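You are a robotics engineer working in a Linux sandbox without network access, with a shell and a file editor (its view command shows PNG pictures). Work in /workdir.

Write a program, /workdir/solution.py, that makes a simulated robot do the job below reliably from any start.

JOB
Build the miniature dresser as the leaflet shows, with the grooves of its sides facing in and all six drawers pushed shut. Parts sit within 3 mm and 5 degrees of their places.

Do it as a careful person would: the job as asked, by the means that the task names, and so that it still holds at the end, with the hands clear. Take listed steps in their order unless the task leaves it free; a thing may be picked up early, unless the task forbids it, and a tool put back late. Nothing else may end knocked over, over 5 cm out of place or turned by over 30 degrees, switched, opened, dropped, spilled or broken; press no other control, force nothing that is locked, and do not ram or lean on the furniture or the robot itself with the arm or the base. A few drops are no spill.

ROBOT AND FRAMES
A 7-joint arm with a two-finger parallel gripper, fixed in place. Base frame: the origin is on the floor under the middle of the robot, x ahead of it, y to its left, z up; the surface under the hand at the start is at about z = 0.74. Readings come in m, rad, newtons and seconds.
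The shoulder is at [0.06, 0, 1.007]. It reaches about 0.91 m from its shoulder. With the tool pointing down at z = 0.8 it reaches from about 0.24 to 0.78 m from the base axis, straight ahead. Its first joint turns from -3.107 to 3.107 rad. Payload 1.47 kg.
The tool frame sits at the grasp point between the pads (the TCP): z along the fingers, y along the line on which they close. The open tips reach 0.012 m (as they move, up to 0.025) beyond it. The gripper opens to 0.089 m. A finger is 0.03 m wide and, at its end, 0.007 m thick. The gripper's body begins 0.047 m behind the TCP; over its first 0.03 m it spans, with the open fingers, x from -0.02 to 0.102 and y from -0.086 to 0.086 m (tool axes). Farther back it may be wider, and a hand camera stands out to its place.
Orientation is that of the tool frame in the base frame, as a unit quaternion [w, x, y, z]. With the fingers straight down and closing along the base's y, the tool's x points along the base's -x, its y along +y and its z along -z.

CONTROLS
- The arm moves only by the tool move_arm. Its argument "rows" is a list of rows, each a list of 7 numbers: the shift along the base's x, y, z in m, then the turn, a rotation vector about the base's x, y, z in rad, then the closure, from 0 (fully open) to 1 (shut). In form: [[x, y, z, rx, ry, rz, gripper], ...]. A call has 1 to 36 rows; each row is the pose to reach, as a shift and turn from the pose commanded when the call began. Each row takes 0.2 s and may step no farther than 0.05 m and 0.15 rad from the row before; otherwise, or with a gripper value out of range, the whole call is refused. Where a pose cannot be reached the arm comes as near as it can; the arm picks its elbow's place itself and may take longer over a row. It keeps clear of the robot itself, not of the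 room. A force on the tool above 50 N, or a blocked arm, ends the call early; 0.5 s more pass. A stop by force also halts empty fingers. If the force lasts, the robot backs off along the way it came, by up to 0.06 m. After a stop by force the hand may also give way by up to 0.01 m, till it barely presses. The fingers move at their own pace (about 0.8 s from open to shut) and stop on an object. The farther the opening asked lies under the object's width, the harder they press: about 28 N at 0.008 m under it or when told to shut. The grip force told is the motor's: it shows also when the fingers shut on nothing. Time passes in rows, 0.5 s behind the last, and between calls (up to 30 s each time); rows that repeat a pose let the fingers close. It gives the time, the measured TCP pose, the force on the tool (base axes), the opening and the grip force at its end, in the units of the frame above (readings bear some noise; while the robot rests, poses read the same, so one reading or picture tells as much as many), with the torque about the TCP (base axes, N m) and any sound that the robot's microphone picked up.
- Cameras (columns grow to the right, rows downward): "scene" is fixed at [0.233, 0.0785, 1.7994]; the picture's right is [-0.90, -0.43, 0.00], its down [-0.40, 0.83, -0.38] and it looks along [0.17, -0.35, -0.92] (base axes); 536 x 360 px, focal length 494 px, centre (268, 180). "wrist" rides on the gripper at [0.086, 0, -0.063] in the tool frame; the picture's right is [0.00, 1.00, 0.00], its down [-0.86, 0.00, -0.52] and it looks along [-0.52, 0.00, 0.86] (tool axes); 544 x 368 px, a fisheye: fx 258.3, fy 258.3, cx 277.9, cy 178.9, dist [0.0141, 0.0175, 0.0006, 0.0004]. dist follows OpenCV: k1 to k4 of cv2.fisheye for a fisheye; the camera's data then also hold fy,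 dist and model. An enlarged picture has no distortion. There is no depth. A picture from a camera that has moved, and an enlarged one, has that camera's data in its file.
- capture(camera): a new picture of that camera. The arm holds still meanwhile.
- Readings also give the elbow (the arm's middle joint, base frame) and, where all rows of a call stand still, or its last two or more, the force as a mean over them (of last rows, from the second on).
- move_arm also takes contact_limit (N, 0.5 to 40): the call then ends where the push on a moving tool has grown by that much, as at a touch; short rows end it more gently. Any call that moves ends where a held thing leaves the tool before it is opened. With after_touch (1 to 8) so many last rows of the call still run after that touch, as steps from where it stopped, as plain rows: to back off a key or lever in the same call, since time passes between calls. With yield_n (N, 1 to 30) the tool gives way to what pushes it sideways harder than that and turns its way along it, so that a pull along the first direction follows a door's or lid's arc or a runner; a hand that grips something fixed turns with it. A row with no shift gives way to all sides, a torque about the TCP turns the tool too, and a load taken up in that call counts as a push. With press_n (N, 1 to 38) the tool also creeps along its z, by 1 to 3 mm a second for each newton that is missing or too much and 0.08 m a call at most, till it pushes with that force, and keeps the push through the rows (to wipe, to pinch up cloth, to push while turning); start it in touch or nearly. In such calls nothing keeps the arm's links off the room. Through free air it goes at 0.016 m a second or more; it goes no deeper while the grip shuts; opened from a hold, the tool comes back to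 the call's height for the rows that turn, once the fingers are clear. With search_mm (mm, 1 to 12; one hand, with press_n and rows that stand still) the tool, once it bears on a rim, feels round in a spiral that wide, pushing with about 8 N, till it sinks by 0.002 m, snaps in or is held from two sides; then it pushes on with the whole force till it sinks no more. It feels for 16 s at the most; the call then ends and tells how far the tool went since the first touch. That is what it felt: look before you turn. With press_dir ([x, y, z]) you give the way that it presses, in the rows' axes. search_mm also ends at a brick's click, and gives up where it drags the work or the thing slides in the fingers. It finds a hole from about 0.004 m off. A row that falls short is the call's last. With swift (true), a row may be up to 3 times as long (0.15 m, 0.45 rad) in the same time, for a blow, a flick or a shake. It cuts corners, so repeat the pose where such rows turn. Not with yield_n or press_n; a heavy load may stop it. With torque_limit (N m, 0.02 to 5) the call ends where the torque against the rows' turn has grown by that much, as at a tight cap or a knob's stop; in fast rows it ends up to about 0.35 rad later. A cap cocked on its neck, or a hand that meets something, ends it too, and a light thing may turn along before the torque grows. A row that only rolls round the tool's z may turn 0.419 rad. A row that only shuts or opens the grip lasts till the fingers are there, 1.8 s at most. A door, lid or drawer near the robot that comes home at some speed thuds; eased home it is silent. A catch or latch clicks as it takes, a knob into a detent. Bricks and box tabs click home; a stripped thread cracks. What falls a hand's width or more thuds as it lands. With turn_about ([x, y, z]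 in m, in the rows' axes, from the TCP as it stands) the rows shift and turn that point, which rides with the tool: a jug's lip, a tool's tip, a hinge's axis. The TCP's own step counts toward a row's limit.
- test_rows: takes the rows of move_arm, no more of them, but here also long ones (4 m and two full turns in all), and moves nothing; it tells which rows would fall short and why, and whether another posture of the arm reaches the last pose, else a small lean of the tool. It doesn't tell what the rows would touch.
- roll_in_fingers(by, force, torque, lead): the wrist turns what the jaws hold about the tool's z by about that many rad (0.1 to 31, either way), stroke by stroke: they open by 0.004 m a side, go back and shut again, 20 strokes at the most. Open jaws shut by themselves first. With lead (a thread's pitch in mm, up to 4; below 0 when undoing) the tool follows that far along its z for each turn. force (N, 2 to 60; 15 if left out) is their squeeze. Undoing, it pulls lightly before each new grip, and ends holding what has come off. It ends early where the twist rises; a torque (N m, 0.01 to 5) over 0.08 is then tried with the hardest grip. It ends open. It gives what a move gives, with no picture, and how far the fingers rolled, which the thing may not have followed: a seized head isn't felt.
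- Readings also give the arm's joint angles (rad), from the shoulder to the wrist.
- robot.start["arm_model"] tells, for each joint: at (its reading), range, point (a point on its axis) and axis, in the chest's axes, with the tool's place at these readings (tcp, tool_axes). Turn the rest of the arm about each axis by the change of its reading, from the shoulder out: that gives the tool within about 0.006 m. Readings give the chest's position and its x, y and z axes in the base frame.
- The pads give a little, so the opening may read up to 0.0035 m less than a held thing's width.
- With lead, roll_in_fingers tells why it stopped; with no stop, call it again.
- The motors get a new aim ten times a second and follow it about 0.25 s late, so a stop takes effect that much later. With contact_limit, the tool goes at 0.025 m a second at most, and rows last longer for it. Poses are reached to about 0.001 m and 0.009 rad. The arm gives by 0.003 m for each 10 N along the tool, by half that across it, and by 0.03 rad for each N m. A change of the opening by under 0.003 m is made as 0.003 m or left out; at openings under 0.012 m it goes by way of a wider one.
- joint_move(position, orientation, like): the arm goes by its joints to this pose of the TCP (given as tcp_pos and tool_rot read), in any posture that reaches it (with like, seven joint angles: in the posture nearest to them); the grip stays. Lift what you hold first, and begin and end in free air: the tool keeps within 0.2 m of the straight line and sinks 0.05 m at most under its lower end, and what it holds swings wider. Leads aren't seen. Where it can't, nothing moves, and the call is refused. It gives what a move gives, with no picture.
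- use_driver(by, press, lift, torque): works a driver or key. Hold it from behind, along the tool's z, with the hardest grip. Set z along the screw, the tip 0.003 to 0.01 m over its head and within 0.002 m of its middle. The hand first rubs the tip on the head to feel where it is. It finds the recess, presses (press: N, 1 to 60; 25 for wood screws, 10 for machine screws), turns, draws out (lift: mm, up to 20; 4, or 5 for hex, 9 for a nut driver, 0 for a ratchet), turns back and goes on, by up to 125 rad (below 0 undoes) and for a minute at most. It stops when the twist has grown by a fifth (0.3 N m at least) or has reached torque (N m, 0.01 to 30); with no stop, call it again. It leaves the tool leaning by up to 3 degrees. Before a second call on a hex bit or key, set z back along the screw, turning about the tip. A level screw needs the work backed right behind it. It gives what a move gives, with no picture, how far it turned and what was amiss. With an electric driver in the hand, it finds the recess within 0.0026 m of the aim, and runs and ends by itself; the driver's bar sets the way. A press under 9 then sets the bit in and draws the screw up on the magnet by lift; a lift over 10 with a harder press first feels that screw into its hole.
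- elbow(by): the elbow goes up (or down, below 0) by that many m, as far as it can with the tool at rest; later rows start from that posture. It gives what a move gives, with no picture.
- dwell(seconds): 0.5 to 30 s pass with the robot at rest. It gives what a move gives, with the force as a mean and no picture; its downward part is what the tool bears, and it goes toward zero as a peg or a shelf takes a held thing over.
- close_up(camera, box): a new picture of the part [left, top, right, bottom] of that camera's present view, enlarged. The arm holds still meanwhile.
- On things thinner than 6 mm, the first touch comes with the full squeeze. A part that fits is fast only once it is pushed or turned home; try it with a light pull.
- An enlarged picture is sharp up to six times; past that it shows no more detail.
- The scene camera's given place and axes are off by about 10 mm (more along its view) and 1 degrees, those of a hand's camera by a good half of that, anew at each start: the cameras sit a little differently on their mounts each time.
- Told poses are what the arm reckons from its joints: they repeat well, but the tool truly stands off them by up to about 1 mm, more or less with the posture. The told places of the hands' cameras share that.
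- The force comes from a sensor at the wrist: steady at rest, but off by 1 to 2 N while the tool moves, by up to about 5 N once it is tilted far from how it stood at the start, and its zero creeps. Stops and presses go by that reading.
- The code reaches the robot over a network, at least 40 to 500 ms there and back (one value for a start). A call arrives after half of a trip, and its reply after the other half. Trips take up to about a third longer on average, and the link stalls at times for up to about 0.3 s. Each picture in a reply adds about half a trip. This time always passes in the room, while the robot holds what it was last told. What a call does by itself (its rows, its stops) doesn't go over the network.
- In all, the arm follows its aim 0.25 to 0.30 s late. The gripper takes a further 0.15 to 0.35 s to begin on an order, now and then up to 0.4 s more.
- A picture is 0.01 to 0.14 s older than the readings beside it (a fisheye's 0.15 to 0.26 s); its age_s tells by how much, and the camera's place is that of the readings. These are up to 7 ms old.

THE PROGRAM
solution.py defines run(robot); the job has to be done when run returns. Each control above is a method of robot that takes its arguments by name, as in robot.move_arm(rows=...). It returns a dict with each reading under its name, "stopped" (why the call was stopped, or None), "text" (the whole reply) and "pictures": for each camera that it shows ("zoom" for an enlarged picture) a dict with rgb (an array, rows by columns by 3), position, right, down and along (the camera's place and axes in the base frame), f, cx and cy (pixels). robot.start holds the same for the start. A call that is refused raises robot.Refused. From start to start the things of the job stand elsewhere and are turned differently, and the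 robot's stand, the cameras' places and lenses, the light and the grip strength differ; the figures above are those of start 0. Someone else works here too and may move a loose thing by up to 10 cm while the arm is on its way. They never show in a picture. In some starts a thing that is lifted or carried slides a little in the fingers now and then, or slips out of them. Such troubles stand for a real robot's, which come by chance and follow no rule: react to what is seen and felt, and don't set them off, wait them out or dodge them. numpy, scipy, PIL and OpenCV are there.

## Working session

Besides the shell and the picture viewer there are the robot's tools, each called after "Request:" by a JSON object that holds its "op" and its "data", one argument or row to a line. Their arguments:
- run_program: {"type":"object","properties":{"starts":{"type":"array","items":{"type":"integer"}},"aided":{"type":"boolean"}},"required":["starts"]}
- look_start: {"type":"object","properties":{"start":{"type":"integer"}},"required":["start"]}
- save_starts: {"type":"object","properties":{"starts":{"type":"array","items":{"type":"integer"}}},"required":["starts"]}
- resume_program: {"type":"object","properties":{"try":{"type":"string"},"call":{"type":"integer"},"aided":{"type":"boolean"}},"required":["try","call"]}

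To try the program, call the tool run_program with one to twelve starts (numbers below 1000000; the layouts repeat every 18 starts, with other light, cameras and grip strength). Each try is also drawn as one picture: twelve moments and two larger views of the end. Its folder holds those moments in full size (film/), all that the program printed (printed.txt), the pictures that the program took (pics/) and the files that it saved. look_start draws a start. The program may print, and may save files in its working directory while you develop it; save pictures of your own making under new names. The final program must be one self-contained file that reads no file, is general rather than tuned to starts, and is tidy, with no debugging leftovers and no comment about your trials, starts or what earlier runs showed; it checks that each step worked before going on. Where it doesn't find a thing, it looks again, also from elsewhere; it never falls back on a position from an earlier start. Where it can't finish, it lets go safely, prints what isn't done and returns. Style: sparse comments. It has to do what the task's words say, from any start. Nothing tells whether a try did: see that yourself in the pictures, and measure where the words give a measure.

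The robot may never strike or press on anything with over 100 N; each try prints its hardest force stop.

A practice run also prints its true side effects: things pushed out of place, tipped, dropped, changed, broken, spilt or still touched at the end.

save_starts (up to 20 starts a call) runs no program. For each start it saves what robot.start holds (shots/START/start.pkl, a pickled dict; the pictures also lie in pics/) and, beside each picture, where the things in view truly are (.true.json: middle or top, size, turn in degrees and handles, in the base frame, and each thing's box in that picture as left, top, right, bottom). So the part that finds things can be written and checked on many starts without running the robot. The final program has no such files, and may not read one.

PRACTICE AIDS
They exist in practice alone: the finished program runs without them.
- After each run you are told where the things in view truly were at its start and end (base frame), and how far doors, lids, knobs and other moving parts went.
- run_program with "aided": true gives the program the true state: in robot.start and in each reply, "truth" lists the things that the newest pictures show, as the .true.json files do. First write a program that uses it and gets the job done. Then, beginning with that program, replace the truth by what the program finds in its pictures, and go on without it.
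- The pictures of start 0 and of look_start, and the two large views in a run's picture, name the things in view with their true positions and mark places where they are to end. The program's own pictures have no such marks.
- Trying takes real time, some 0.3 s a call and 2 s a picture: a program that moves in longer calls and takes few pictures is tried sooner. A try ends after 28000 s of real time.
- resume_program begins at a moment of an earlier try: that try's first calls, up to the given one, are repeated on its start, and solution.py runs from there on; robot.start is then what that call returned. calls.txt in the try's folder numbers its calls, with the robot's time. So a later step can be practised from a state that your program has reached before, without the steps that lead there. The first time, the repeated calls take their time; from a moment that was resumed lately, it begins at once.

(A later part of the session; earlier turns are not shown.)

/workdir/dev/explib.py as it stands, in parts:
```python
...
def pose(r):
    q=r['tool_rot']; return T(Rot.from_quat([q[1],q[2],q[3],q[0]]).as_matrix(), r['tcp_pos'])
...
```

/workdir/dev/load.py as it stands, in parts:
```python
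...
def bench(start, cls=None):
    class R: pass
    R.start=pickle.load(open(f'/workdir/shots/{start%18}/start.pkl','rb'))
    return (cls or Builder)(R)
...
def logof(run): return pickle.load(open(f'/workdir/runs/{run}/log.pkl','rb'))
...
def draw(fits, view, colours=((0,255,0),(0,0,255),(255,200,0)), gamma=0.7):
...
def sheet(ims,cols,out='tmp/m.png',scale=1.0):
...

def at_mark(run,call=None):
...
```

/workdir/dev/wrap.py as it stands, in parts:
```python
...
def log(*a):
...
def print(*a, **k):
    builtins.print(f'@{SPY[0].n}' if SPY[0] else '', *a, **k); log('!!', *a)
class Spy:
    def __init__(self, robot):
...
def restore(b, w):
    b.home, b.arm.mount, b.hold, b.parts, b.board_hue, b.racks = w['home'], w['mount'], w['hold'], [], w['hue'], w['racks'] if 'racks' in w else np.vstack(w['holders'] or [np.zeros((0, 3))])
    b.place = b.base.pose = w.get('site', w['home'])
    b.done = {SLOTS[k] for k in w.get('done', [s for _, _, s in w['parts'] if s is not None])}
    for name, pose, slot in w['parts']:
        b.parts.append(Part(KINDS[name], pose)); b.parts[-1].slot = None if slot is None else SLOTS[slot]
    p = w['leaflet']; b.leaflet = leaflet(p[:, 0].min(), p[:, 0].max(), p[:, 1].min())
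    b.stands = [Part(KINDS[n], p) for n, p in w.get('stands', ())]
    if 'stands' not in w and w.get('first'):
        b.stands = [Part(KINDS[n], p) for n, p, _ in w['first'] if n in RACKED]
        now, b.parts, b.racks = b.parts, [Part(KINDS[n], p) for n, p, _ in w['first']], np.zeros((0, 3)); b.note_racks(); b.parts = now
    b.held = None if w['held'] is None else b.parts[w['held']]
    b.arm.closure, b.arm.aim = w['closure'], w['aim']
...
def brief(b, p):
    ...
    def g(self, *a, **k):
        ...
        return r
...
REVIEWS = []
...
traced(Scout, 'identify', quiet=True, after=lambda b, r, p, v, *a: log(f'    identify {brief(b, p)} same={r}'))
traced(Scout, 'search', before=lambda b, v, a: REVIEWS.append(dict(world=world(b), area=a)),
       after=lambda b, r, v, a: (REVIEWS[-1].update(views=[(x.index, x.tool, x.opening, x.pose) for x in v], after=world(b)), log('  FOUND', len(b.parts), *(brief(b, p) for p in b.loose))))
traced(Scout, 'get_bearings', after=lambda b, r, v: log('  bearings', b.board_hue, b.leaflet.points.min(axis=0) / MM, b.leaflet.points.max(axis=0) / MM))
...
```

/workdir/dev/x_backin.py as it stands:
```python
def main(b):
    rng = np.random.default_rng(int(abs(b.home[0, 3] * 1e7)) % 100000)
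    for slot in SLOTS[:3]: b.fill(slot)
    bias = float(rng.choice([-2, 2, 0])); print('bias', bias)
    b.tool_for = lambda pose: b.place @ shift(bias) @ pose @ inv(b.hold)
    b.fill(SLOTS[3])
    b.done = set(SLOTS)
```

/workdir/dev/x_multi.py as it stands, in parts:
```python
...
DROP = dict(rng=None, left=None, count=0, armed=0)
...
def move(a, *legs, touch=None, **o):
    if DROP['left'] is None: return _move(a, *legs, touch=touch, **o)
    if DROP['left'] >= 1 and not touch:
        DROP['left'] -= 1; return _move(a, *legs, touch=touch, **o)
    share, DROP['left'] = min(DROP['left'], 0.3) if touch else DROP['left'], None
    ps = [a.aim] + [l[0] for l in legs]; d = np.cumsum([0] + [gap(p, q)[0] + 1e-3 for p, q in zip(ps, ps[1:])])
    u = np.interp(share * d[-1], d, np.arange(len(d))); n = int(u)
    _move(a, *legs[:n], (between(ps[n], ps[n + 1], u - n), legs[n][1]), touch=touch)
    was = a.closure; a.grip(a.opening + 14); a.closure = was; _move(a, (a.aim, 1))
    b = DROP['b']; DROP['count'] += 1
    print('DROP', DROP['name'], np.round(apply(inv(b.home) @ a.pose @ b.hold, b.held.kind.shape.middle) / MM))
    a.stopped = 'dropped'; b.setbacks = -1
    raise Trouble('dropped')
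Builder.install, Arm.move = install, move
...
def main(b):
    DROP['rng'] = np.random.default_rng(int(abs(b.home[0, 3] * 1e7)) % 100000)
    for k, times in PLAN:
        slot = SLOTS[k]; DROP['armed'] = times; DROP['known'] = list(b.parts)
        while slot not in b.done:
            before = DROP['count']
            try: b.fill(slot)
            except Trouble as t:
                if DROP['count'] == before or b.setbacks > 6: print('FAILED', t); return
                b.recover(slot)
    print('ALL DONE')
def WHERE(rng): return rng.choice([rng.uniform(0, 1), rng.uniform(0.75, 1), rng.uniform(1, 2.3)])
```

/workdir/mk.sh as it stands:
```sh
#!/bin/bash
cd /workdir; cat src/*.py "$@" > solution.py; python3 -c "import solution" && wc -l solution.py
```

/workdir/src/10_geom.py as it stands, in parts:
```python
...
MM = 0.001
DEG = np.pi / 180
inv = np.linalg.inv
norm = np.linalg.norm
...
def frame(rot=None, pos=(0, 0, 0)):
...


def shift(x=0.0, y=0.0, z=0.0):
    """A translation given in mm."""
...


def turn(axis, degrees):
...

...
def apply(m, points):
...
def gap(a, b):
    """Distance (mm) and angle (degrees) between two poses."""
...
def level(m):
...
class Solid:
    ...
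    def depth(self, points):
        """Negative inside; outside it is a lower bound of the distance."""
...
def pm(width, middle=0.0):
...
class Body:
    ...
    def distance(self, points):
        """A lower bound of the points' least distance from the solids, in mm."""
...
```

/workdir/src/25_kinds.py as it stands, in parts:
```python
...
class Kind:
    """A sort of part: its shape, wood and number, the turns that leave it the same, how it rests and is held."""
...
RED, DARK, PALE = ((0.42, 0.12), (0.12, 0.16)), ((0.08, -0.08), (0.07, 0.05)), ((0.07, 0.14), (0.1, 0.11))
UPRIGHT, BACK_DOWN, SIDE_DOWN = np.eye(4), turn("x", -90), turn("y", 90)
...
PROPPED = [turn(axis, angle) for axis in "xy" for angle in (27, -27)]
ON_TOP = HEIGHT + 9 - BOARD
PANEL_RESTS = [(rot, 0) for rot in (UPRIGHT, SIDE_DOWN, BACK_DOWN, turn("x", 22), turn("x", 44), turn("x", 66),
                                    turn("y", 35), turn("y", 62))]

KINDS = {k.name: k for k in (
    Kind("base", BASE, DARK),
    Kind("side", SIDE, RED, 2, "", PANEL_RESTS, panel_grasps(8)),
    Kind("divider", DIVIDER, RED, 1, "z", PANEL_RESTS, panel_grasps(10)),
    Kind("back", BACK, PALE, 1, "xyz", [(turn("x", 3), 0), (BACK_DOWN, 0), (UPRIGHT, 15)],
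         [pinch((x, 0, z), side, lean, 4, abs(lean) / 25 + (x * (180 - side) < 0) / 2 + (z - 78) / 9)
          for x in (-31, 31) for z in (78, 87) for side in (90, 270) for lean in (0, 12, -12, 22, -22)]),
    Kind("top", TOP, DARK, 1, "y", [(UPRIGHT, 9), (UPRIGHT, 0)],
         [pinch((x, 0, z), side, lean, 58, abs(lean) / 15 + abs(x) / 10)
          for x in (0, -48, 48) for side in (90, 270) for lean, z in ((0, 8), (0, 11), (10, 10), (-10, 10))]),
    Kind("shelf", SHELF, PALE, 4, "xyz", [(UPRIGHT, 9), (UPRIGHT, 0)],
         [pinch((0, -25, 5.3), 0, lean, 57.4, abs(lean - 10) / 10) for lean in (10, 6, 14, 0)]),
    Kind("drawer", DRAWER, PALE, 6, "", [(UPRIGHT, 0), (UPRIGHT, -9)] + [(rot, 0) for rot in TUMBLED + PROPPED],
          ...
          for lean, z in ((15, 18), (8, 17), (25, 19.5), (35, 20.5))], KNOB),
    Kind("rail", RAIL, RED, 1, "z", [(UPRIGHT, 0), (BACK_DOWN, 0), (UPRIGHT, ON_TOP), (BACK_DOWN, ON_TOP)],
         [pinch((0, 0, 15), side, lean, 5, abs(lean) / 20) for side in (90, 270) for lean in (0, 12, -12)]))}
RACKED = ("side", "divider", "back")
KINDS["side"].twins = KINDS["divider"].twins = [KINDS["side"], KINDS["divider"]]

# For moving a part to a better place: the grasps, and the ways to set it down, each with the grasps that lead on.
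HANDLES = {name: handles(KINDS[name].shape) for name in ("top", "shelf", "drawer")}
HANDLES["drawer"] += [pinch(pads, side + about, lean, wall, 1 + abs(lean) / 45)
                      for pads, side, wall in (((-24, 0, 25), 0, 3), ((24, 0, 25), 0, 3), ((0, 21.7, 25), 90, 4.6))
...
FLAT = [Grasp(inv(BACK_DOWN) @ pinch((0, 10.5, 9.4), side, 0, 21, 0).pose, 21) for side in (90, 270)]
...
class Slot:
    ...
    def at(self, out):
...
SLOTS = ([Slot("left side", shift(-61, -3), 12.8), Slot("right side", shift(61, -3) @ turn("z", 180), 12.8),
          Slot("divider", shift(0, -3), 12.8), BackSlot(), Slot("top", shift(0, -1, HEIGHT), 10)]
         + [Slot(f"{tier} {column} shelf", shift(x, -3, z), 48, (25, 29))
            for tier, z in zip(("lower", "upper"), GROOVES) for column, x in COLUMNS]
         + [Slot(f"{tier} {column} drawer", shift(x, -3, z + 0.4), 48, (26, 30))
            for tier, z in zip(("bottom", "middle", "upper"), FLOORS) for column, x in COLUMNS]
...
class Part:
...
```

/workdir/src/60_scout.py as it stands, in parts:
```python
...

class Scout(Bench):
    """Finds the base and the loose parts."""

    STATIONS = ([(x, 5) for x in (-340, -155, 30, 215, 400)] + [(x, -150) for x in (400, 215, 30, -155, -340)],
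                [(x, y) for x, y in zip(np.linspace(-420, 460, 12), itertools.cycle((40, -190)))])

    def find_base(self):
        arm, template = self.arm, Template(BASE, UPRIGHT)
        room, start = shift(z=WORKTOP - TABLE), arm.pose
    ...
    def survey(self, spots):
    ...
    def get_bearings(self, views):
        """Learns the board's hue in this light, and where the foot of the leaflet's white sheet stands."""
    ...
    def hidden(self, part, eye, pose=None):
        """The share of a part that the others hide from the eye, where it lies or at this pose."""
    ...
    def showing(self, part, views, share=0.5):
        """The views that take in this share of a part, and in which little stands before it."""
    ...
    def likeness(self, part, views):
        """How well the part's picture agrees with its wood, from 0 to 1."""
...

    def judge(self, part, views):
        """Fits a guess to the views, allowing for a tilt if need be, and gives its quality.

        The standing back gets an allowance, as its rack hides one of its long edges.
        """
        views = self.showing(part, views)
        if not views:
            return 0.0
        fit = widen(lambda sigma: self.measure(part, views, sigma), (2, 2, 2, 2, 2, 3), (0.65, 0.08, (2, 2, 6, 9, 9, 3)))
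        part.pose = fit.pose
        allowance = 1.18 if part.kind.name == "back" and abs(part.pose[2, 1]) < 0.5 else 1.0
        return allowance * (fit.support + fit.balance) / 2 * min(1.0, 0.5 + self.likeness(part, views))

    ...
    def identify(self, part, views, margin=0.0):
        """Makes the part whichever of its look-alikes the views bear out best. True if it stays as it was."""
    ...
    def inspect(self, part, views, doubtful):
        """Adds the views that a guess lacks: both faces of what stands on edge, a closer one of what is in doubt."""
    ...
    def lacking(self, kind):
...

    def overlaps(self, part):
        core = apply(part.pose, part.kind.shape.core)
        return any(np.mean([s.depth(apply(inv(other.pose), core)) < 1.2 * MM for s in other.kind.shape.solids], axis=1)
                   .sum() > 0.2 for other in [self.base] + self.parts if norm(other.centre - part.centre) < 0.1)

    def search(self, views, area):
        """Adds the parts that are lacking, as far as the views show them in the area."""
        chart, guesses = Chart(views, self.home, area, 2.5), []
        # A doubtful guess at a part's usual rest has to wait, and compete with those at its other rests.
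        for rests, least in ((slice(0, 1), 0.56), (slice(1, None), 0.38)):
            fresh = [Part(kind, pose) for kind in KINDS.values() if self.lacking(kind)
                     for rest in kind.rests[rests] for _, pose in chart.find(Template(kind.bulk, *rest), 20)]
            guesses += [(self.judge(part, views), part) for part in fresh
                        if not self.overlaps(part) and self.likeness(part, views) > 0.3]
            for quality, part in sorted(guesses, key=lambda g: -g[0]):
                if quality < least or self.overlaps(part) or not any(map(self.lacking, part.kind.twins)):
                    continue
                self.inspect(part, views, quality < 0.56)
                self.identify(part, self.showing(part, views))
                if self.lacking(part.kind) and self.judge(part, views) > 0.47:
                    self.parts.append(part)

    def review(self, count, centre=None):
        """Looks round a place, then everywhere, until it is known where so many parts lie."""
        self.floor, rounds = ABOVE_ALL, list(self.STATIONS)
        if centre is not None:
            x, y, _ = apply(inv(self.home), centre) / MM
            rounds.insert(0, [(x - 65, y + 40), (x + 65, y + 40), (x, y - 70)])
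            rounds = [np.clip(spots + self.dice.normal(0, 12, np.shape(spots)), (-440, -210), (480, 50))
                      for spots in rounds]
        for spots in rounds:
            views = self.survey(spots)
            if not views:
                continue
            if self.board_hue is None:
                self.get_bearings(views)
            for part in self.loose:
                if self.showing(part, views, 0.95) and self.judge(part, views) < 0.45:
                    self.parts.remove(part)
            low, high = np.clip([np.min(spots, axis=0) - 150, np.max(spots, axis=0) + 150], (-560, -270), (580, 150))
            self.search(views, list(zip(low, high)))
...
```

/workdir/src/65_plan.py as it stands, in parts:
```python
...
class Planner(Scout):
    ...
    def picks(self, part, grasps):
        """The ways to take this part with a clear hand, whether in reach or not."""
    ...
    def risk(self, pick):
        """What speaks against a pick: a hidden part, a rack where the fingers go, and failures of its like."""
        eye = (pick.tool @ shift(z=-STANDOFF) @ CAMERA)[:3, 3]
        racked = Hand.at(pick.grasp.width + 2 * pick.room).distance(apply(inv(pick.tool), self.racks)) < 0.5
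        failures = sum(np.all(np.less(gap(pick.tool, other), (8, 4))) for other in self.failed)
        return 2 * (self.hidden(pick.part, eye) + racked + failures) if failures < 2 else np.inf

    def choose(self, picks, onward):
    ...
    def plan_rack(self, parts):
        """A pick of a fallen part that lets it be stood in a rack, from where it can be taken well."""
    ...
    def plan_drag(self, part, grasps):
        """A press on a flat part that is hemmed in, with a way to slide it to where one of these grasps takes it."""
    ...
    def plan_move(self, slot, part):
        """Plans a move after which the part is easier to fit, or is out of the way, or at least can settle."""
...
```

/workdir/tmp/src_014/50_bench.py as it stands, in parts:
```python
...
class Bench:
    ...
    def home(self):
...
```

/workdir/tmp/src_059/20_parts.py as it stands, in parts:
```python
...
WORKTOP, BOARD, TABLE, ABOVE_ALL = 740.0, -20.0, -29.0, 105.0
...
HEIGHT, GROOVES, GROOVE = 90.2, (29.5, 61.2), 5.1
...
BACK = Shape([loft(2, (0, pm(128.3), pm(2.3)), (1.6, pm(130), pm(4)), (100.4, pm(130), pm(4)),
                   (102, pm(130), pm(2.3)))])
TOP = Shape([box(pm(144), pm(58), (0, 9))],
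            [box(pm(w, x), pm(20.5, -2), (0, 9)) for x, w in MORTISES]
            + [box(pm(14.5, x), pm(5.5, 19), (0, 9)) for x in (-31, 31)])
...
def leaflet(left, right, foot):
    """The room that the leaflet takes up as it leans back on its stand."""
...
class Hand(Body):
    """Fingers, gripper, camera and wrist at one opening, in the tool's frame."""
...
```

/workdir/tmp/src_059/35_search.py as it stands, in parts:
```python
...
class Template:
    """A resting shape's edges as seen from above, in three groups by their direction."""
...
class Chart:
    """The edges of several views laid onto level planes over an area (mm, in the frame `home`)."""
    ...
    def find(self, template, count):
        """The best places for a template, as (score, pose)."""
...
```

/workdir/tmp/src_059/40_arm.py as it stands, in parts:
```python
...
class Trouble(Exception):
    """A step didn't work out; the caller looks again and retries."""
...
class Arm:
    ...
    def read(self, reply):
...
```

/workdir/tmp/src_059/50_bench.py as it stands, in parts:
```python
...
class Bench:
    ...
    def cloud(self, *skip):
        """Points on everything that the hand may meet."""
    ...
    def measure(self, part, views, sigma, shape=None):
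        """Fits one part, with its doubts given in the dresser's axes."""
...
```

```bash
cd /workdir; python3 - <<'E'
import sys
sys.path.insert(0,'/workdir')
from tmp.sub import sub
sub('src/25_kinds.py','''ON_TOP = HEIGHT + 9 - BOARD
PANEL_RESTS = [(rot, 0) for rot in (UPRIGHT, SIDE_DOWN, BACK_DOWN, turn("x", 22), turn("x", 44), turn("x", 66),
                                    turn("y", 35), turn("y", 62))]
''','''ON_BASE, ON_TOP = -BOARD, HEIGHT + 9 - BOARD


def leaning(about_x, about_y, start=UPRIGHT):
    """Rests of a part that is propped up at these angles."""
    return [(turn(axis, angle) @ start, 0) for axis, angles in zip("xy", (about_x, about_y)) for angle in angles]


PANEL_RESTS = [(UPRIGHT, 0), (SIDE_DOWN, 0), (SIDE_DOWN, ON_BASE)] + leaning((22, 44, 66, 90), (35, 62))
''')
sub('src/25_kinds.py','''[(turn("x", 3), 0), (BACK_DOWN, 0), (UPRIGHT, 15)],
''','''
         [(turn("x", 3), 0), (UPRIGHT, 15), (BACK_DOWN, ON_TOP)] + leaning((0, 22, 44, 66), (22, 44, 66, 86), BACK_DOWN),
''')
sub('src/25_kinds.py','''    Kind("back", BACK, PALE, 1, "xyz", 
''','''    Kind("back", BACK, PALE, 1, "xyz",
''')
sub('src/25_kinds.py','''    Kind("top", TOP, DARK, 1, "y", [(UPRIGHT, 9), (UPRIGHT, 0)],
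''','''    Kind("top", TOP, DARK, 1, "y",
         [(UPRIGHT, lift) for lift in (9, 0, ON_TOP - 6, ON_TOP + 2)] + leaning((25, 50, 80), (20, 45, 70)),
''')
sub('src/25_kinds.py','''"xyz", [(UPRIGHT, 9), (UPRIGHT, 0)],
''','''"xyz", [(UPRIGHT, lift) for lift in (9, 0, ON_TOP)] + leaning((25, 50, 75), (25, 50, 75)),
''')
sub('src/25_kinds.py','''[(UPRIGHT, 0), (BACK_DOWN, 0), (UPRIGHT, ON_TOP), (BACK_DOWN, ON_TOP)],
''','''
         [(rot, lift) for lift in (0, ON_TOP) for rot in (UPRIGHT, BACK_DOWN)] + leaning((35,), (20, 45), BACK_DOWN),
''')
sub('src/25_kinds.py','''RED, 1, "z", 
''','''RED, 1, "z",
''')
sub('src/25_kinds.py','''RACKED = ("side", "divider", "back")
''','''RACKED = ("side", "divider", "back")

# All parts but the drawers come in or on a rack of two bars: their turn, distance from the middle, length and height.
RACKS = {"side": (0, 8, 32, 12), "divider": (0, 9, 32, 12), "back": (90, 6, 100, 12), "rail": (90, 6.7, 78, 12),
         "top": (0, 46, 36, 9), "shelf": (0, 14, 34, 9)}
''')
s=open('src/60_scout.py').read()
a=s.index('    def overlaps(')
s=s[:a]+'''    def overlaps(self, part):
        """True if a guess lies within a known part, or on the leaflet, which shows likenesses of the parts."""
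        core = apply(part.pose, part.kind.shape.core)
        return np.mean(self.leaflet.depth(apply(inv(self.home), core)) < -4 * MM) > 0.25 or any(
            np.mean([s.depth(apply(inv(other.pose), core)) < 1.2 * MM for s in other.kind.shape.solids], axis=1).sum() > 0.2
            for other in [self.base] + self.parts if norm(other.centre - part.centre) < 0.1)

    def search(self, views, area, guesses):
        """Adds the parts that are lacking, from these guesses and from what the views show in the area."""
        chart = Chart(views, self.home, area, 2.5)
        # A doubtful guess at a part's usual rest has to wait, and compete with those at its other rests.
        for rests, least in ((slice(0, 1), SURE), (slice(1, None), 0.38)):
            fresh = [Part(kind, pose) for kind in KINDS.values() if self.lacking(kind)
                     for rest in kind.rests[rests] for _, pose in chart.find(Template(kind.bulk, *rest), 20)]
            guesses += [(self.judge(part, views), part) for part in fresh
                        if not self.overlaps(part) and self.likeness(part, views) > 0.3]
            for quality, part in sorted(guesses, key=lambda g: -g[0]):
                if quality < least or self.overlaps(part) or not any(map(self.lacking, part.kind.twins)):
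                    continue
                self.inspect(part, views, quality < SURE)
                self.identify(part, self.showing(part, views))
                if self.lacking(part.kind) and self.judge(part, views) > 0.47:
                    self.parts.append(part)

    def review(self, count, centre=None):
        """Looks round a place, then everywhere, until it is known where so many parts lie."""
        self.floor, rounds = ABOVE_ALL, list(self.STATIONS)
        if centre is not None:
            x, y, _ = apply(inv(self.home), centre) / MM
            rounds.insert(0, [(x - 65, y + 40), (x + 65, y + 40), (x, y - 70)])
            rounds = [np.clip(spots + self.dice.normal(0, 12, np.shape(spots)), (-440, -210), (480, 50))
                      for spots in rounds]
        for spots in rounds:
            views = self.survey(spots)
            if not views:
                continue
            if self.board_hue is None:
                self.get_bearings(views)
            known = [(self.judge(part, views), part) for part in self.loose if self.showing(part, views, 0.95)]
            doubts = [(quality, part) for quality, part in known if quality < SURE]
            for _, part in doubts:
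                self.parts.remove(part)
            low, high = np.clip([np.min(spots, axis=0) - 150, np.max(spots, axis=0) + 150], (-560, -270), (580, 150))
            self.search(views, list(zip(low, high)), doubts)
            if len(self.parts) >= count:
                break
        self.floor = TABLE

    def note_racks(self):
        """Racks stay behind where the parts were found."""
        for part in self.parts:
            if part.kind.name in RACKS:
                angle, apart, length, height = RACKS[part.kind.name]
                points = apply(part.pose, part.kind.shape.skin)
                x, y, _ = points[points[:, 2] < points[:, 2].min() + 12 * MM].mean(axis=0)
                rack = frame(level(part.pose)[:3, :3], (x, y, self.board)) @ turn("z", angle)
                bars = itertools.product(np.add.outer((-apart, apart), (-3.7, 0, 3.7)).flat,
                                         np.linspace(*pm(length), length // 4), (1, height / 2, height))
                self.racks = np.vstack([self.racks, apply(rack, np.array(list(bars)) * MM)])


'''
s=s.replace('''class Scout(Bench):''','''SURE = 0.56


class Scout(Bench):''')
open('src/60_scout.py','w').write(s)
sub('src/65_plan.py','''        racked = Hand.at(pick.grasp.width + 2 * pick.room).distance(apply(inv(pick.tool), self.racks)) < 0.5
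        failures = sum(np.all(np.less(gap(pick.tool, other), (8, 4))) for other in self.failed)
        return 2 * (self.hidden(pick.part, eye) + racked + failures) if failures < 2 else np.inf
''','''        rack = Hand.at(pick.grasp.width + 2 * pick.room).distance(apply(inv(pick.tool), self.racks))
        near = [angle for length, angle in (gap(pick.tool, other) for other in self.failed) if length < 8]
        if rack < -2.5 or sum(angle < 4 for angle in near) > 1:
            return np.inf
        return 2 * (self.hidden(pick.part, eye) + (rack < 0.5)) + sum(2 if angle < 4 else 1 for angle in near)
''')
sub('dev/wrap.py',"before=lambda b, v, a: REVIEWS","before=lambda b, v, a, g: REVIEWS")
sub('dev/wrap.py',"after=lambda b, r, v, a: (REVIEWS","after=lambda b, r, v, a, g: (REVIEWS")
sub('dev/wrap.py',"    if 'stands' not in w and w.get('first'):\n        b.stands = [Part(KINDS[n], p) for n, p, _ in w['first'] if n in RACKED]\n","    if w.get('first'):\n        if 'stands' not in w: b.stands = [Part(KINDS[n], p) for n, p, _ in w['first'] if n in RACKED]\n")
E
./mk.sh dev/wrap.py; cat tmp/v3.py; cat > tmp/t.py <<'E'
from dev.load import *
import sys
for run,ks in (('060_start119',[-5]),('060_start121',None),('060_start122',[1]),('060_start125',[1,2])):
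    R=logof(run)['reviews']
    print(run,[(i,len(r['views']),len(r['world']['parts']),len(r['after']['parts'])) for i,r in enumerate(R)])
E
python3 -m tmp.t
```

```text
2328 solution.py
import sys
from dev.load import *
run=sys.argv[1]; R=logof(run)['reviews'][int(sys.argv[2])]
vs=views(run,R['views'])[:6]
sheet([cv2.resize((255*(v.rgb[...,::-1]/255)**0.7).astype(np.uint8),(520,520)) for v in vs],3,scale=0.85)
print(len(logof(run)['reviews']))
 060_start119 [(0, 14, 0, 16), (1, 3, 16, 16), (2, 3, 15, 16), (3, 3, 15, 16), (4, 5, 15, 15), (5, 10, 15, 16), (6, 3, 16, 16), (7, 3, 16, 16), (8, 3, 16, 16), (9, 3, 16, 16), (10, 3, 15, 15), (11, 11, 15, 15), (12, 12, 15, 15), (13, 4, 15, 15), (14, 10, 15, 15), (15, 12, 15, 15)]
 060_start121 [(0, 20, 0, 16), (1, 3, 15, 15), (2, 11, 15, 15), (3, 12, 15, 15), (4, 4, 15, 16), (5, 3, 15, 16), (6, 3, 15, 16), (7, 4, 15, 15), (8, 11, 15, 15), (9, 12, 15, 15), (10, 8, 15, 15), (11, 10, 15, 16), (12, 4, 14, 14), (13, 10, 14, 15), (14, 12, 15, 15), (15, 4, 14, 14), (16, 11, 14, 15), (17, 12, 15, 15), (18, 3, 15, 15), (19, 11, 15, 15), (20, 12, 15, 15), (21, 4, 15, 15), (22, 11, 15, 15), (23, 12, 15, 15), (24, 10, 14, 14), (25, 10, 14, 15), (26, 12, 15, 15), (27, 5, 15, 15), (28, 10, 15, 15), (29, 12, 15, 15), (30, 4, 15, 15), (31, 11, 15, 15), (32, 12, 15, 15)]
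 060_start122 [(0, 18, 0, 16), (1, 3, 15, 16), (2, 5, 14, 15), (3, 10, 15, 15), (4, 12, 15, 15), (5, 3, 15, 15), (6, 10, 15, 15), (7, 12, 15, 15), (8, 3, 15, 15), (9, 11, 15, 15), (10, 12, 15, 15), (11, 4, 15, 15), (12, 10, 15, 15), (13, 12, 15, 15), (14, 4, 14, 14), (15, 10, 14, 15), (16, 13, 15, 15), (17, 4, 15, 15), (18, 10, 15, 15), (19, 12, 15, 15)]
 060_start125 [(0, 19, 0, 16), (1, 10, 15, 15), (2, 19, 15, 15), (3, 18, 15, 15), (4, 3, 15, 15), (5, 25, 15, 15), (6, 16, 15, 15), (7, 6, 15, 15), (8, 22, 15, 15), (9, 20, 15, 15), (10, 3, 15, 15), (11, 13, 15, 15), (12, 21, 15, 15), (13, 5, 15, 15), (14, 16, 15, 15), (15, 20, 15, 15), (16, 11, 15, 15), (17, 18, 15, 15), (18, 20, 15, 15)]
```

```bash
cd /workdir; cat > tmp/t_search.py <<'E'
from dev.load import *
import sys
def redo(run,k,show=None):
    r=logof(run)['reviews'][k]; b=bench(int(run.split('start')[1])); restore(b,r['world']); vs=views(run,r['views'])
    b.inspect=lambda *a:None
    before=list(b.parts); seen=[]
    j=b.judge
    def judge(p,v):
        q=j(p,v); seen.append((q,brief(b,p))); return q
    b.judge=judge
    t=time.time(); b.search(vs,r['area'],[])
    new=[p for p in b.parts if p not in before]
    print(run,k,[brief(b,p) for p in new],f'{time.time()-t:.0f}s',len(seen))
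    for q,s in sorted(seen,reverse=True)[:show or 0]: print(f'    {q:.2f} {s}')
    return b,new,vs
if __name__=='__main__':
    for a in sys.argv[1:]:
        run,k=a.split(':'); redo(run,int(k),6)
E
python3 -m tmp.t_search 060_start119:4 060_start121:7 060_start121:18 & python3 -m tmp.t_search 060_start122:1 060_start125:1 060_start121:1 > tmp/o2.txt; wait; cat tmp/o2.txt
```

```text
 060_start119 4 ['top[-1.  1. 99.][-10.  -0.   0.]'] 16s 18
     0.81 top[-1.  1. 99.][-10.  -0.   0.]
     0.52 top[-0.  1. 98.][-9. -0.  0.]
     0.42 top[-44.  16.  46.][ 63.  63. -72.]
     0.32 top[ 60.   1. 100.][-1.  1. -0.]
     0.30 top[-35.  29.  49.][-74.  63.  64.]
     0.30 top[ 61.   2. 103.][-1. -2.  1.]
 060_start121 7 ['top[ -3.  -6. 104.][-0.  0. 11.]'] 20s 23
     0.75 top[ -3.  -6. 104.][-0.  0. 11.]
     0.75 top[ -3.  -6. 104.][-0.  0. 11.]
     0.75 top[ -3.  -6. 104.][-0.  0. 11.]
     0.33 top[ 56.   4. 104.][ 0.  1. 10.]
     0.31 top[ 58.   5. 104.][ 0. -0. 11.]
     0.30 top[-63. -17. 104.][ 0. -0. 11.]
 060_start121 18 [] 11s 7
     0.25 top[-23.  12.  48.][-75.  69.  63.]
     0.24 top[  1. -18.  99.][   1.   -4. -180.]
     0.23 top[-44.  12.  49.][-74.  70.  66.]
     0.19 top[-61.  -9. 108.][-1. -2.  1.]
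     0.19 top[-61. -11.  98.][ 0. -1.  1.]
     0.00 top[115. 107. 106.][ 0. -0. -3.]
 060_start122 1 ['top[ 1. -1. 95.][   0. -180.    0.]'] 16s 24
     0.81 top[ 1. -1. 95.][   0. -180.    0.]
     0.80 top[ 1. -1. 95.][-0. -0.  0.]
     0.62 top[ 1. -1. 95.][   0.   -1. -180.]
     0.37 top[-62.  -1.  96.][ 1.  1. -0.]
     0.34 top[61.  0. 96.][ 1. -1.  0.]
     0.32 top[ 21.  -2. 113.][10.  0.  0.]
 060_start125 1 ['back[-101.   14.   16.][37. 37. 85.]'] 53s 122
     0.50 back[-101.   14.   16.][37. 37. 85.]
     0.49 back[-101.   14.   16.][-37.  37. -84.]
     0.42 back[-275.   89.   45.][-123.   -8.  123.]
     0.40 back[-170. -115.   27.][-24.   0.  -0.]
     0.40 back[-171. -106.   42.][   1.  -33. -177.]
     0.38 back[ 14.  75. -21.][  -0.  126. -128.]
 060_start121 1 ['side[-60. -13.   4.][-0. 90. -1.]'] 5s 6
     0.73 side[-60. -13.   4.][-0. 90. -1.]
     0.73 side[-60. -13.   4.][ 0. 90. -1.]
     0.34 side[-210.  -53.   38.][-0. 17. -0.]
     0.30 side[ 8. -2.  1.][ 126.   -0. -127.]
     0.19 side[-266.  -44.   27.][-4. 36. 13.]
     0.13 side[-54.  10.   4.][-116.   21.  116.]
```

```bash
cd /workdir; cat > tmp/t.py <<'E'
from dev.load import *
run='060_start121'; r=logof(run)['reviews'][18]; b=bench(121); restore(b,r['world']); vs=views(run,r['views'])
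ims=[]
for y,z,t in ((-14,100,0),):
  for tilt in (0,10,20,-10):
    p=Part(KINDS['top'],b.home@shift(0,y,z)@turn('x',tilt)@shift(z=-4.5))
    q=b.judge(p,vs); print(tilt,round(q,2),brief(b,p),round(b.likeness(p,vs),2),b.overlaps(p),len(b.showing(p,vs)))
f=b.measure(p,vs,(1,1,1,1,1,1))
sheet([draw([f],v) for v in vs],3,scale=0.8)
E
python3 -m tmp.t
```

```text
 0 0.37 top[  1. -13. 101.][19. -0.  0.] 0.29 False 2
 10 0.61 top[  1. -14. 101.][26. -0.  0.] 0.28 False 2
 20 0.61 top[  1. -14. 100.][26. -0.  0.] 0.28 False 2
 -10 0.2 top[  0. -15.  99.][-11.  -0.   0.] 0.24 False 2
```

View /workdir/tmp/m.png

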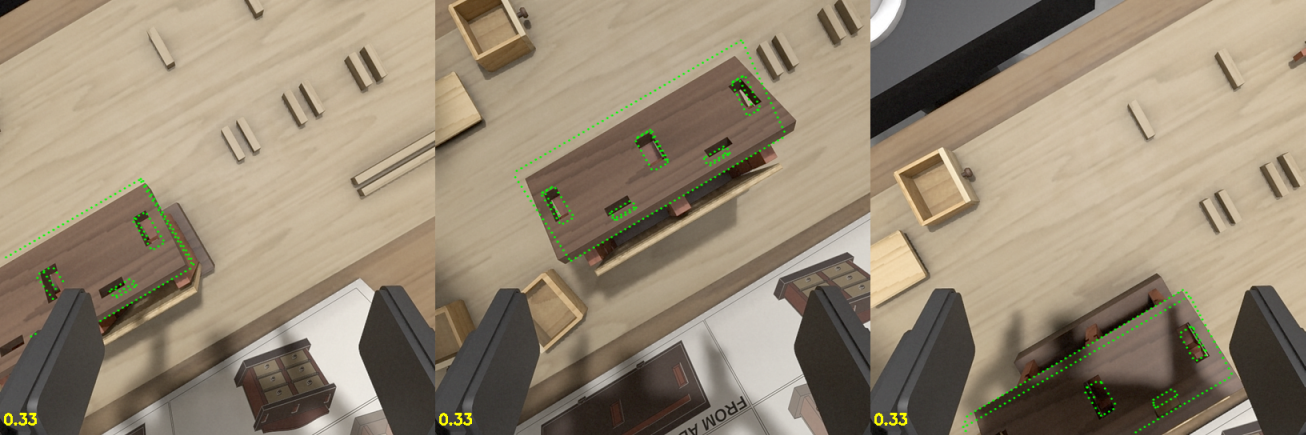

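```bash
cd /workdir; python3 - <<'E'
import sys
sys.path.insert(0,'/workdir')
from tmp.sub import sub
sub('src/25_kinds.py','''         [(UPRIGHT, lift) for lift in (9, 0, ON_TOP - 6, ON_TOP + 2)] + leaning((25, 50, 80), (20, 45, 70)),
''','''         [(UPRIGHT, lift) for lift in (9, 0, ON_TOP - 6, ON_TOP + 2)] + leaning((25, 50, 80), (20, 45, 70))
         + [(turn("x", angle), ON_TOP - 13) for angle in (22, -22)],
''')
sub('src/60_scout.py','self.likeness(part, views) > 0.3]','self.likeness(part, views) > 0.18]')
E
./mk.sh dev/wrap.py; cat > tmp/t.py <<'E'
from tmp.t_search import *
import sys
def plan(b,slot,run):
    M=logof(run)['marks']; first=M[min(M)]['parts']
    now, b.parts, b.racks = b.parts, [Part(KINDS[n], p) for n, p, _ in first], np.zeros((0, 3)); b.note_racks(); b.parts = now
    b.floor=TABLE; wanted=[p for p in b.loose if p.kind is slot.kind]; t=time.time()
    for name,f in (('direct',lambda:b.plan(slot,wanted)),('rack',lambda:b.plan_rack(wanted)),('move',lambda:(b.plan_move(slot,wanted[0]) or [None])[0]),('drag',lambda:b.plan_drag(wanted[0],HANDLES.get(slot.kind.name,FLAT)))):
        p=f()
        if p: print('  ',name,type(p).__name__,round(p.cost,1),np.round(p.grasp.pose[:3,3]/MM),np.round((inv(b.home)@p.tool)[:3,2],2),f'{time.time()-t:.0f}s'); return p
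    print('   NO PLAN',f'{time.time()-t:.0f}s')
if __name__=='__main__':
  for a in sys.argv[1:]:
    run,k,s=a.split(':'); b,new,vs=redo(run,int(k),2); plan(b,SLOTS[int(s)],run)
E
cp tmp/t.py tmp/t_plan.py; python3 -m tmp.t_plan 060_start119:4:4 060_start121:7:4 060_start121:18:4 060_start120:2:4 & python3 -m tmp.t_plan 060_start122:1:4 060_start125:1:3 > tmp/o2.txt; wait; cat tmp/o2.txt
```

```text
2329 solution.py
 060_start119 4 ['top[-1.  1. 99.][-10.  -0.   0.]'] 39s 74
     0.81 top[-1.  1. 99.][-10.  -0.   0.]
     0.81 top[-1.  1. 99.][-10.  -0.   0.]
    direct Pick 2.4 [ 0.  0. 22.] [ 0.   -0.18 -0.98] 1s
 060_start121 7 ['top[ -3.  -6. 104.][-0.  0. 11.]'] 41s 63
     0.75 top[ -3.  -6. 104.][-0.  0. 11.]
     0.75 top[ -3.  -6. 104.][-0.  0. 11.]
    direct Pick 1.5 [ 0.  0. 22.] [-0. -0. -1.] 1s
 060_start121 18 ['top[  1. -14. 101.][26. -0.  0.]'] 35s 56
     0.61 top[  1. -14. 101.][26. -0.  0.]
     0.61 top[  1. -14. 101.][26. -0.  0.]
    direct Pick 1.8 [ 0.  0. 22.] [ 0.    0.44 -0.9 ] 1s
 060_start120 2 ['top[-138. -108.  -16.][  3. 180.  -1.]'] 7s 11
     0.63 top[-138. -108.  -16.][  3. 180.  -1.]
     0.60 top[-137. -108.  -14.][ 0.  0. -2.]
    direct Pick 4.3 [ 0. -0. 24.] [ 0.01 -0.02 -1.  ] 1s
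 060_start122 1 ['top[ 1. -1. 95.][   0. -180.    0.]'] 34s 62
     0.81 top[ 1. -1. 95.][   0. -180.    0.]
     0.80 top[ 1. -1. 95.][-0. -0.  0.]
    direct Pick 1.9 [ 0.  0. 22.] [-0. -0. -1.] 1s
 060_start125 1 ['back[-159.  -96.   76.][-16.  89. -16.]'] 101s 193
     0.63 back[-158.  -96.   76.][-16.  91. -17.]
     0.63 back[-159.  -96.   76.][-16.  89. -16.]
    rack Hook 3.3 [68.  0. 68.] [ 0.71  0.47 -0.53] 12s
```

```bash
cd /workdir; python3 - <<'E'
import sys
sys.path.insert(0,'/workdir')
from tmp.sub import sub
sub('src/60_scout.py','''    def judge(self, part, views):
''','''    def steady(self, part):
        """True if a part's middle lies over the points where it may bear on the board, a rack or other things."""
        skin, angles = apply(part.pose, part.kind.shape.skin), np.arange(12) * 30 * DEG
        bearing = ((skin[:, 2] < self.board + 14 * MM) | (self.leaflet.depth(apply(inv(self.home), skin)) < 5 * MM)
                   | (cKDTree(self.cloud(part)).query(skin)[0] < 7 * MM))
        reach = (skin[bearing] - part.centre)[:, :2] @ [np.cos(angles), np.sin(angles)]
        return reach.max(axis=0, initial=-1).min() > -4 * MM

    def judge(self, part, views):
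''')
sub('src/60_scout.py','''        allowance = 1.18 if part.kind.name == "back" and abs(part.pose[2, 1]) < 0.5 else 1.0
''','''        allowance = 0.7 if not self.steady(part) else 1.18 if part.kind.name == "back" and abs(part.pose[2, 1]) < 0.5 else 1
''')
sub('src/60_scout.py','length // 4','length // 2')
sub('src/65_plan.py','rack < -2.5','rack < -1.5')
E
./mk.sh dev/wrap.py; cat > tmp/t.py <<'E'
from dev.load import *
import re
for run in ('057_start118','057_start121','057_start124','057_start128'):
    M=logof(run)['marks']; b=at_mark(run,min(M)); b.floor=TABLE
    print(run,[brief(b,p) for p in b.parts if not b.steady(p)])
    out={}
    for p in b.parts:
        if p.kind.name!='drawer':
            ds=[Hand.at(k.grasp.width+2*k.room).distance(apply(inv(k.tool),b.racks)) for k in b.picks(p,p.kind.grasps)]
            out.setdefault(p.kind.name,[]).append((round(min(ds),1),round(max(ds),1)))
    print(out)
E
python3 -m tmp.t | sed 's/np.float64//g'; python3 -m tmp.t_plan 060_start121:18:4 060_start120:2:4 & python3 -m tmp.t_plan 060_start125:1:3 > tmp/o2.txt; wait; cat tmp/o2.txt
```

```text
2337 solution.py
 057_start118 []
 {'side': [((29.3), 30.0), (30.0, 30.0)], 'back': [(30.0, 30.0)], 'top': [((14.0), (27.3))], 'rail': [((1.0), (1.1))], 'divider': [((29.9), 30.0)], 'shelf': [((17.7), (17.7)), ((17.5), (17.8)), ((15.8), (18.1)), ((17.8), (17.8))]}
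 057_start121 []
 {'side': [(30.0, 30.0), ((29.6), 30.0)], 'top': [((13.9), (27.3))], 'divider': [((29.6), 30.0)], 'rail': [((1.1), (1.1))], 'back': [(30.0, 30.0)], 'shelf': [((17.8), (17.8)), ((18.6), (18.6)), ((15.7), (18.0)), ((17.8), (17.8))]}
 057_start124 []
 {'side': [((29.1), 30.0), (30.0, 30.0)], 'back': [(30.0, 30.0)], 'divider': [((29.5), 30.0)], 'top': [((14.0), (27.3))], 'rail': [((1.0), (1.0))], 'shelf': [((17.9), (17.9)), ((17.7), (17.8)), ((17.8), (17.8)), ((17.7), (17.8))]}
 057_start128 []
 {'side': [(30.0, 30.0), ((29.4), 30.0)], 'divider': [((29.2), 30.0)], 'top': [((14.0), (27.3))], 'rail': [((1.1), (1.1))], 'shelf': [((17.5), (17.8)), ((17.6), (17.8)), ((15.8), (17.8)), ((17.6), (17.7))], 'back': [(30.0, 30.0)]}
 060_start121 18 ['top[  1. -14. 101.][26. -0.  0.]'] 36s 56
     0.61 top[  1. -14. 101.][26. -0.  0.]
     0.61 top[  1. -14. 101.][26. -0.  0.]
    direct Pick 1.8 [ 0.  0. 22.] [ 0.    0.44 -0.9 ] 1s
 060_start120 2 ['top[-138. -108.  -16.][  3. 180.  -1.]'] 7s 11
     0.63 top[-138. -108.  -16.][  3. 180.  -1.]
     0.60 top[-137. -108.  -14.][ 0.  0. -2.]
    direct Pick 7.1 [48. -0. 24.] [ 0.01 -0.02 -1.  ] 1s
 060_start125 1 ['back[-101.   14.   16.][37. 37. 85.]'] 83s 193
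     0.50 back[-101.   14.   16.][37. 37. 85.]
     0.49 back[-101.   14.   16.][-37.  37. -84.]
    direct Pick 3.1 [-34.   0. 101.] [-0.71 -0.21 -0.67] 3s
```

```bash
cd /workdir; python3 - <<'E'
import sys
sys.path.insert(0,'/workdir')
from tmp.sub import sub
sub('src/25_kinds.py','(90, 6.7, 78, 12)','(90, 6.7, 78, 10)')
sub('dev/x_multi.py','''print('FAILED', t); return
''','''
                    print('FAILED', t)
                    if k in (0, 1, 2, 4): return
                    DROP['armed'] = 0; b.held = None; break
''')
sub('dev/x_multi.py','rng.choice([rng.uniform(0, 1), ','rng.choice([rng.uniform(0, 1), rng.uniform(0, 1), ')
sub('dev/x_multi.py','''    print('ALL DONE')''','''    b.done = set(SLOTS)''')
sub('dev/x_multi.py',"    raise Trouble('dropped')","    raise Trouble('')")
sub('dev/wrap.py',"    builtins.print(f'@{SPY[0].n}' if SPY[0] else '', *a, **k); log('!!', *a)","    log('!!', *a)\n    if not str(a[0]).endswith(': '): builtins.print(f'@{SPY[0].n}' if SPY[0] else '', *a, **k)")
E
cat > dev/p_top.py <<'E'
PLAN = [(0, 1), (1, 1), (2, 1), (3, 0), (4, 3), (15, 3), (5, 2), (8, 2)]
E
./mk.sh dev/wrap.py dev/x_multi.py dev/p_top.py
```

```text
2387 solution.py
```

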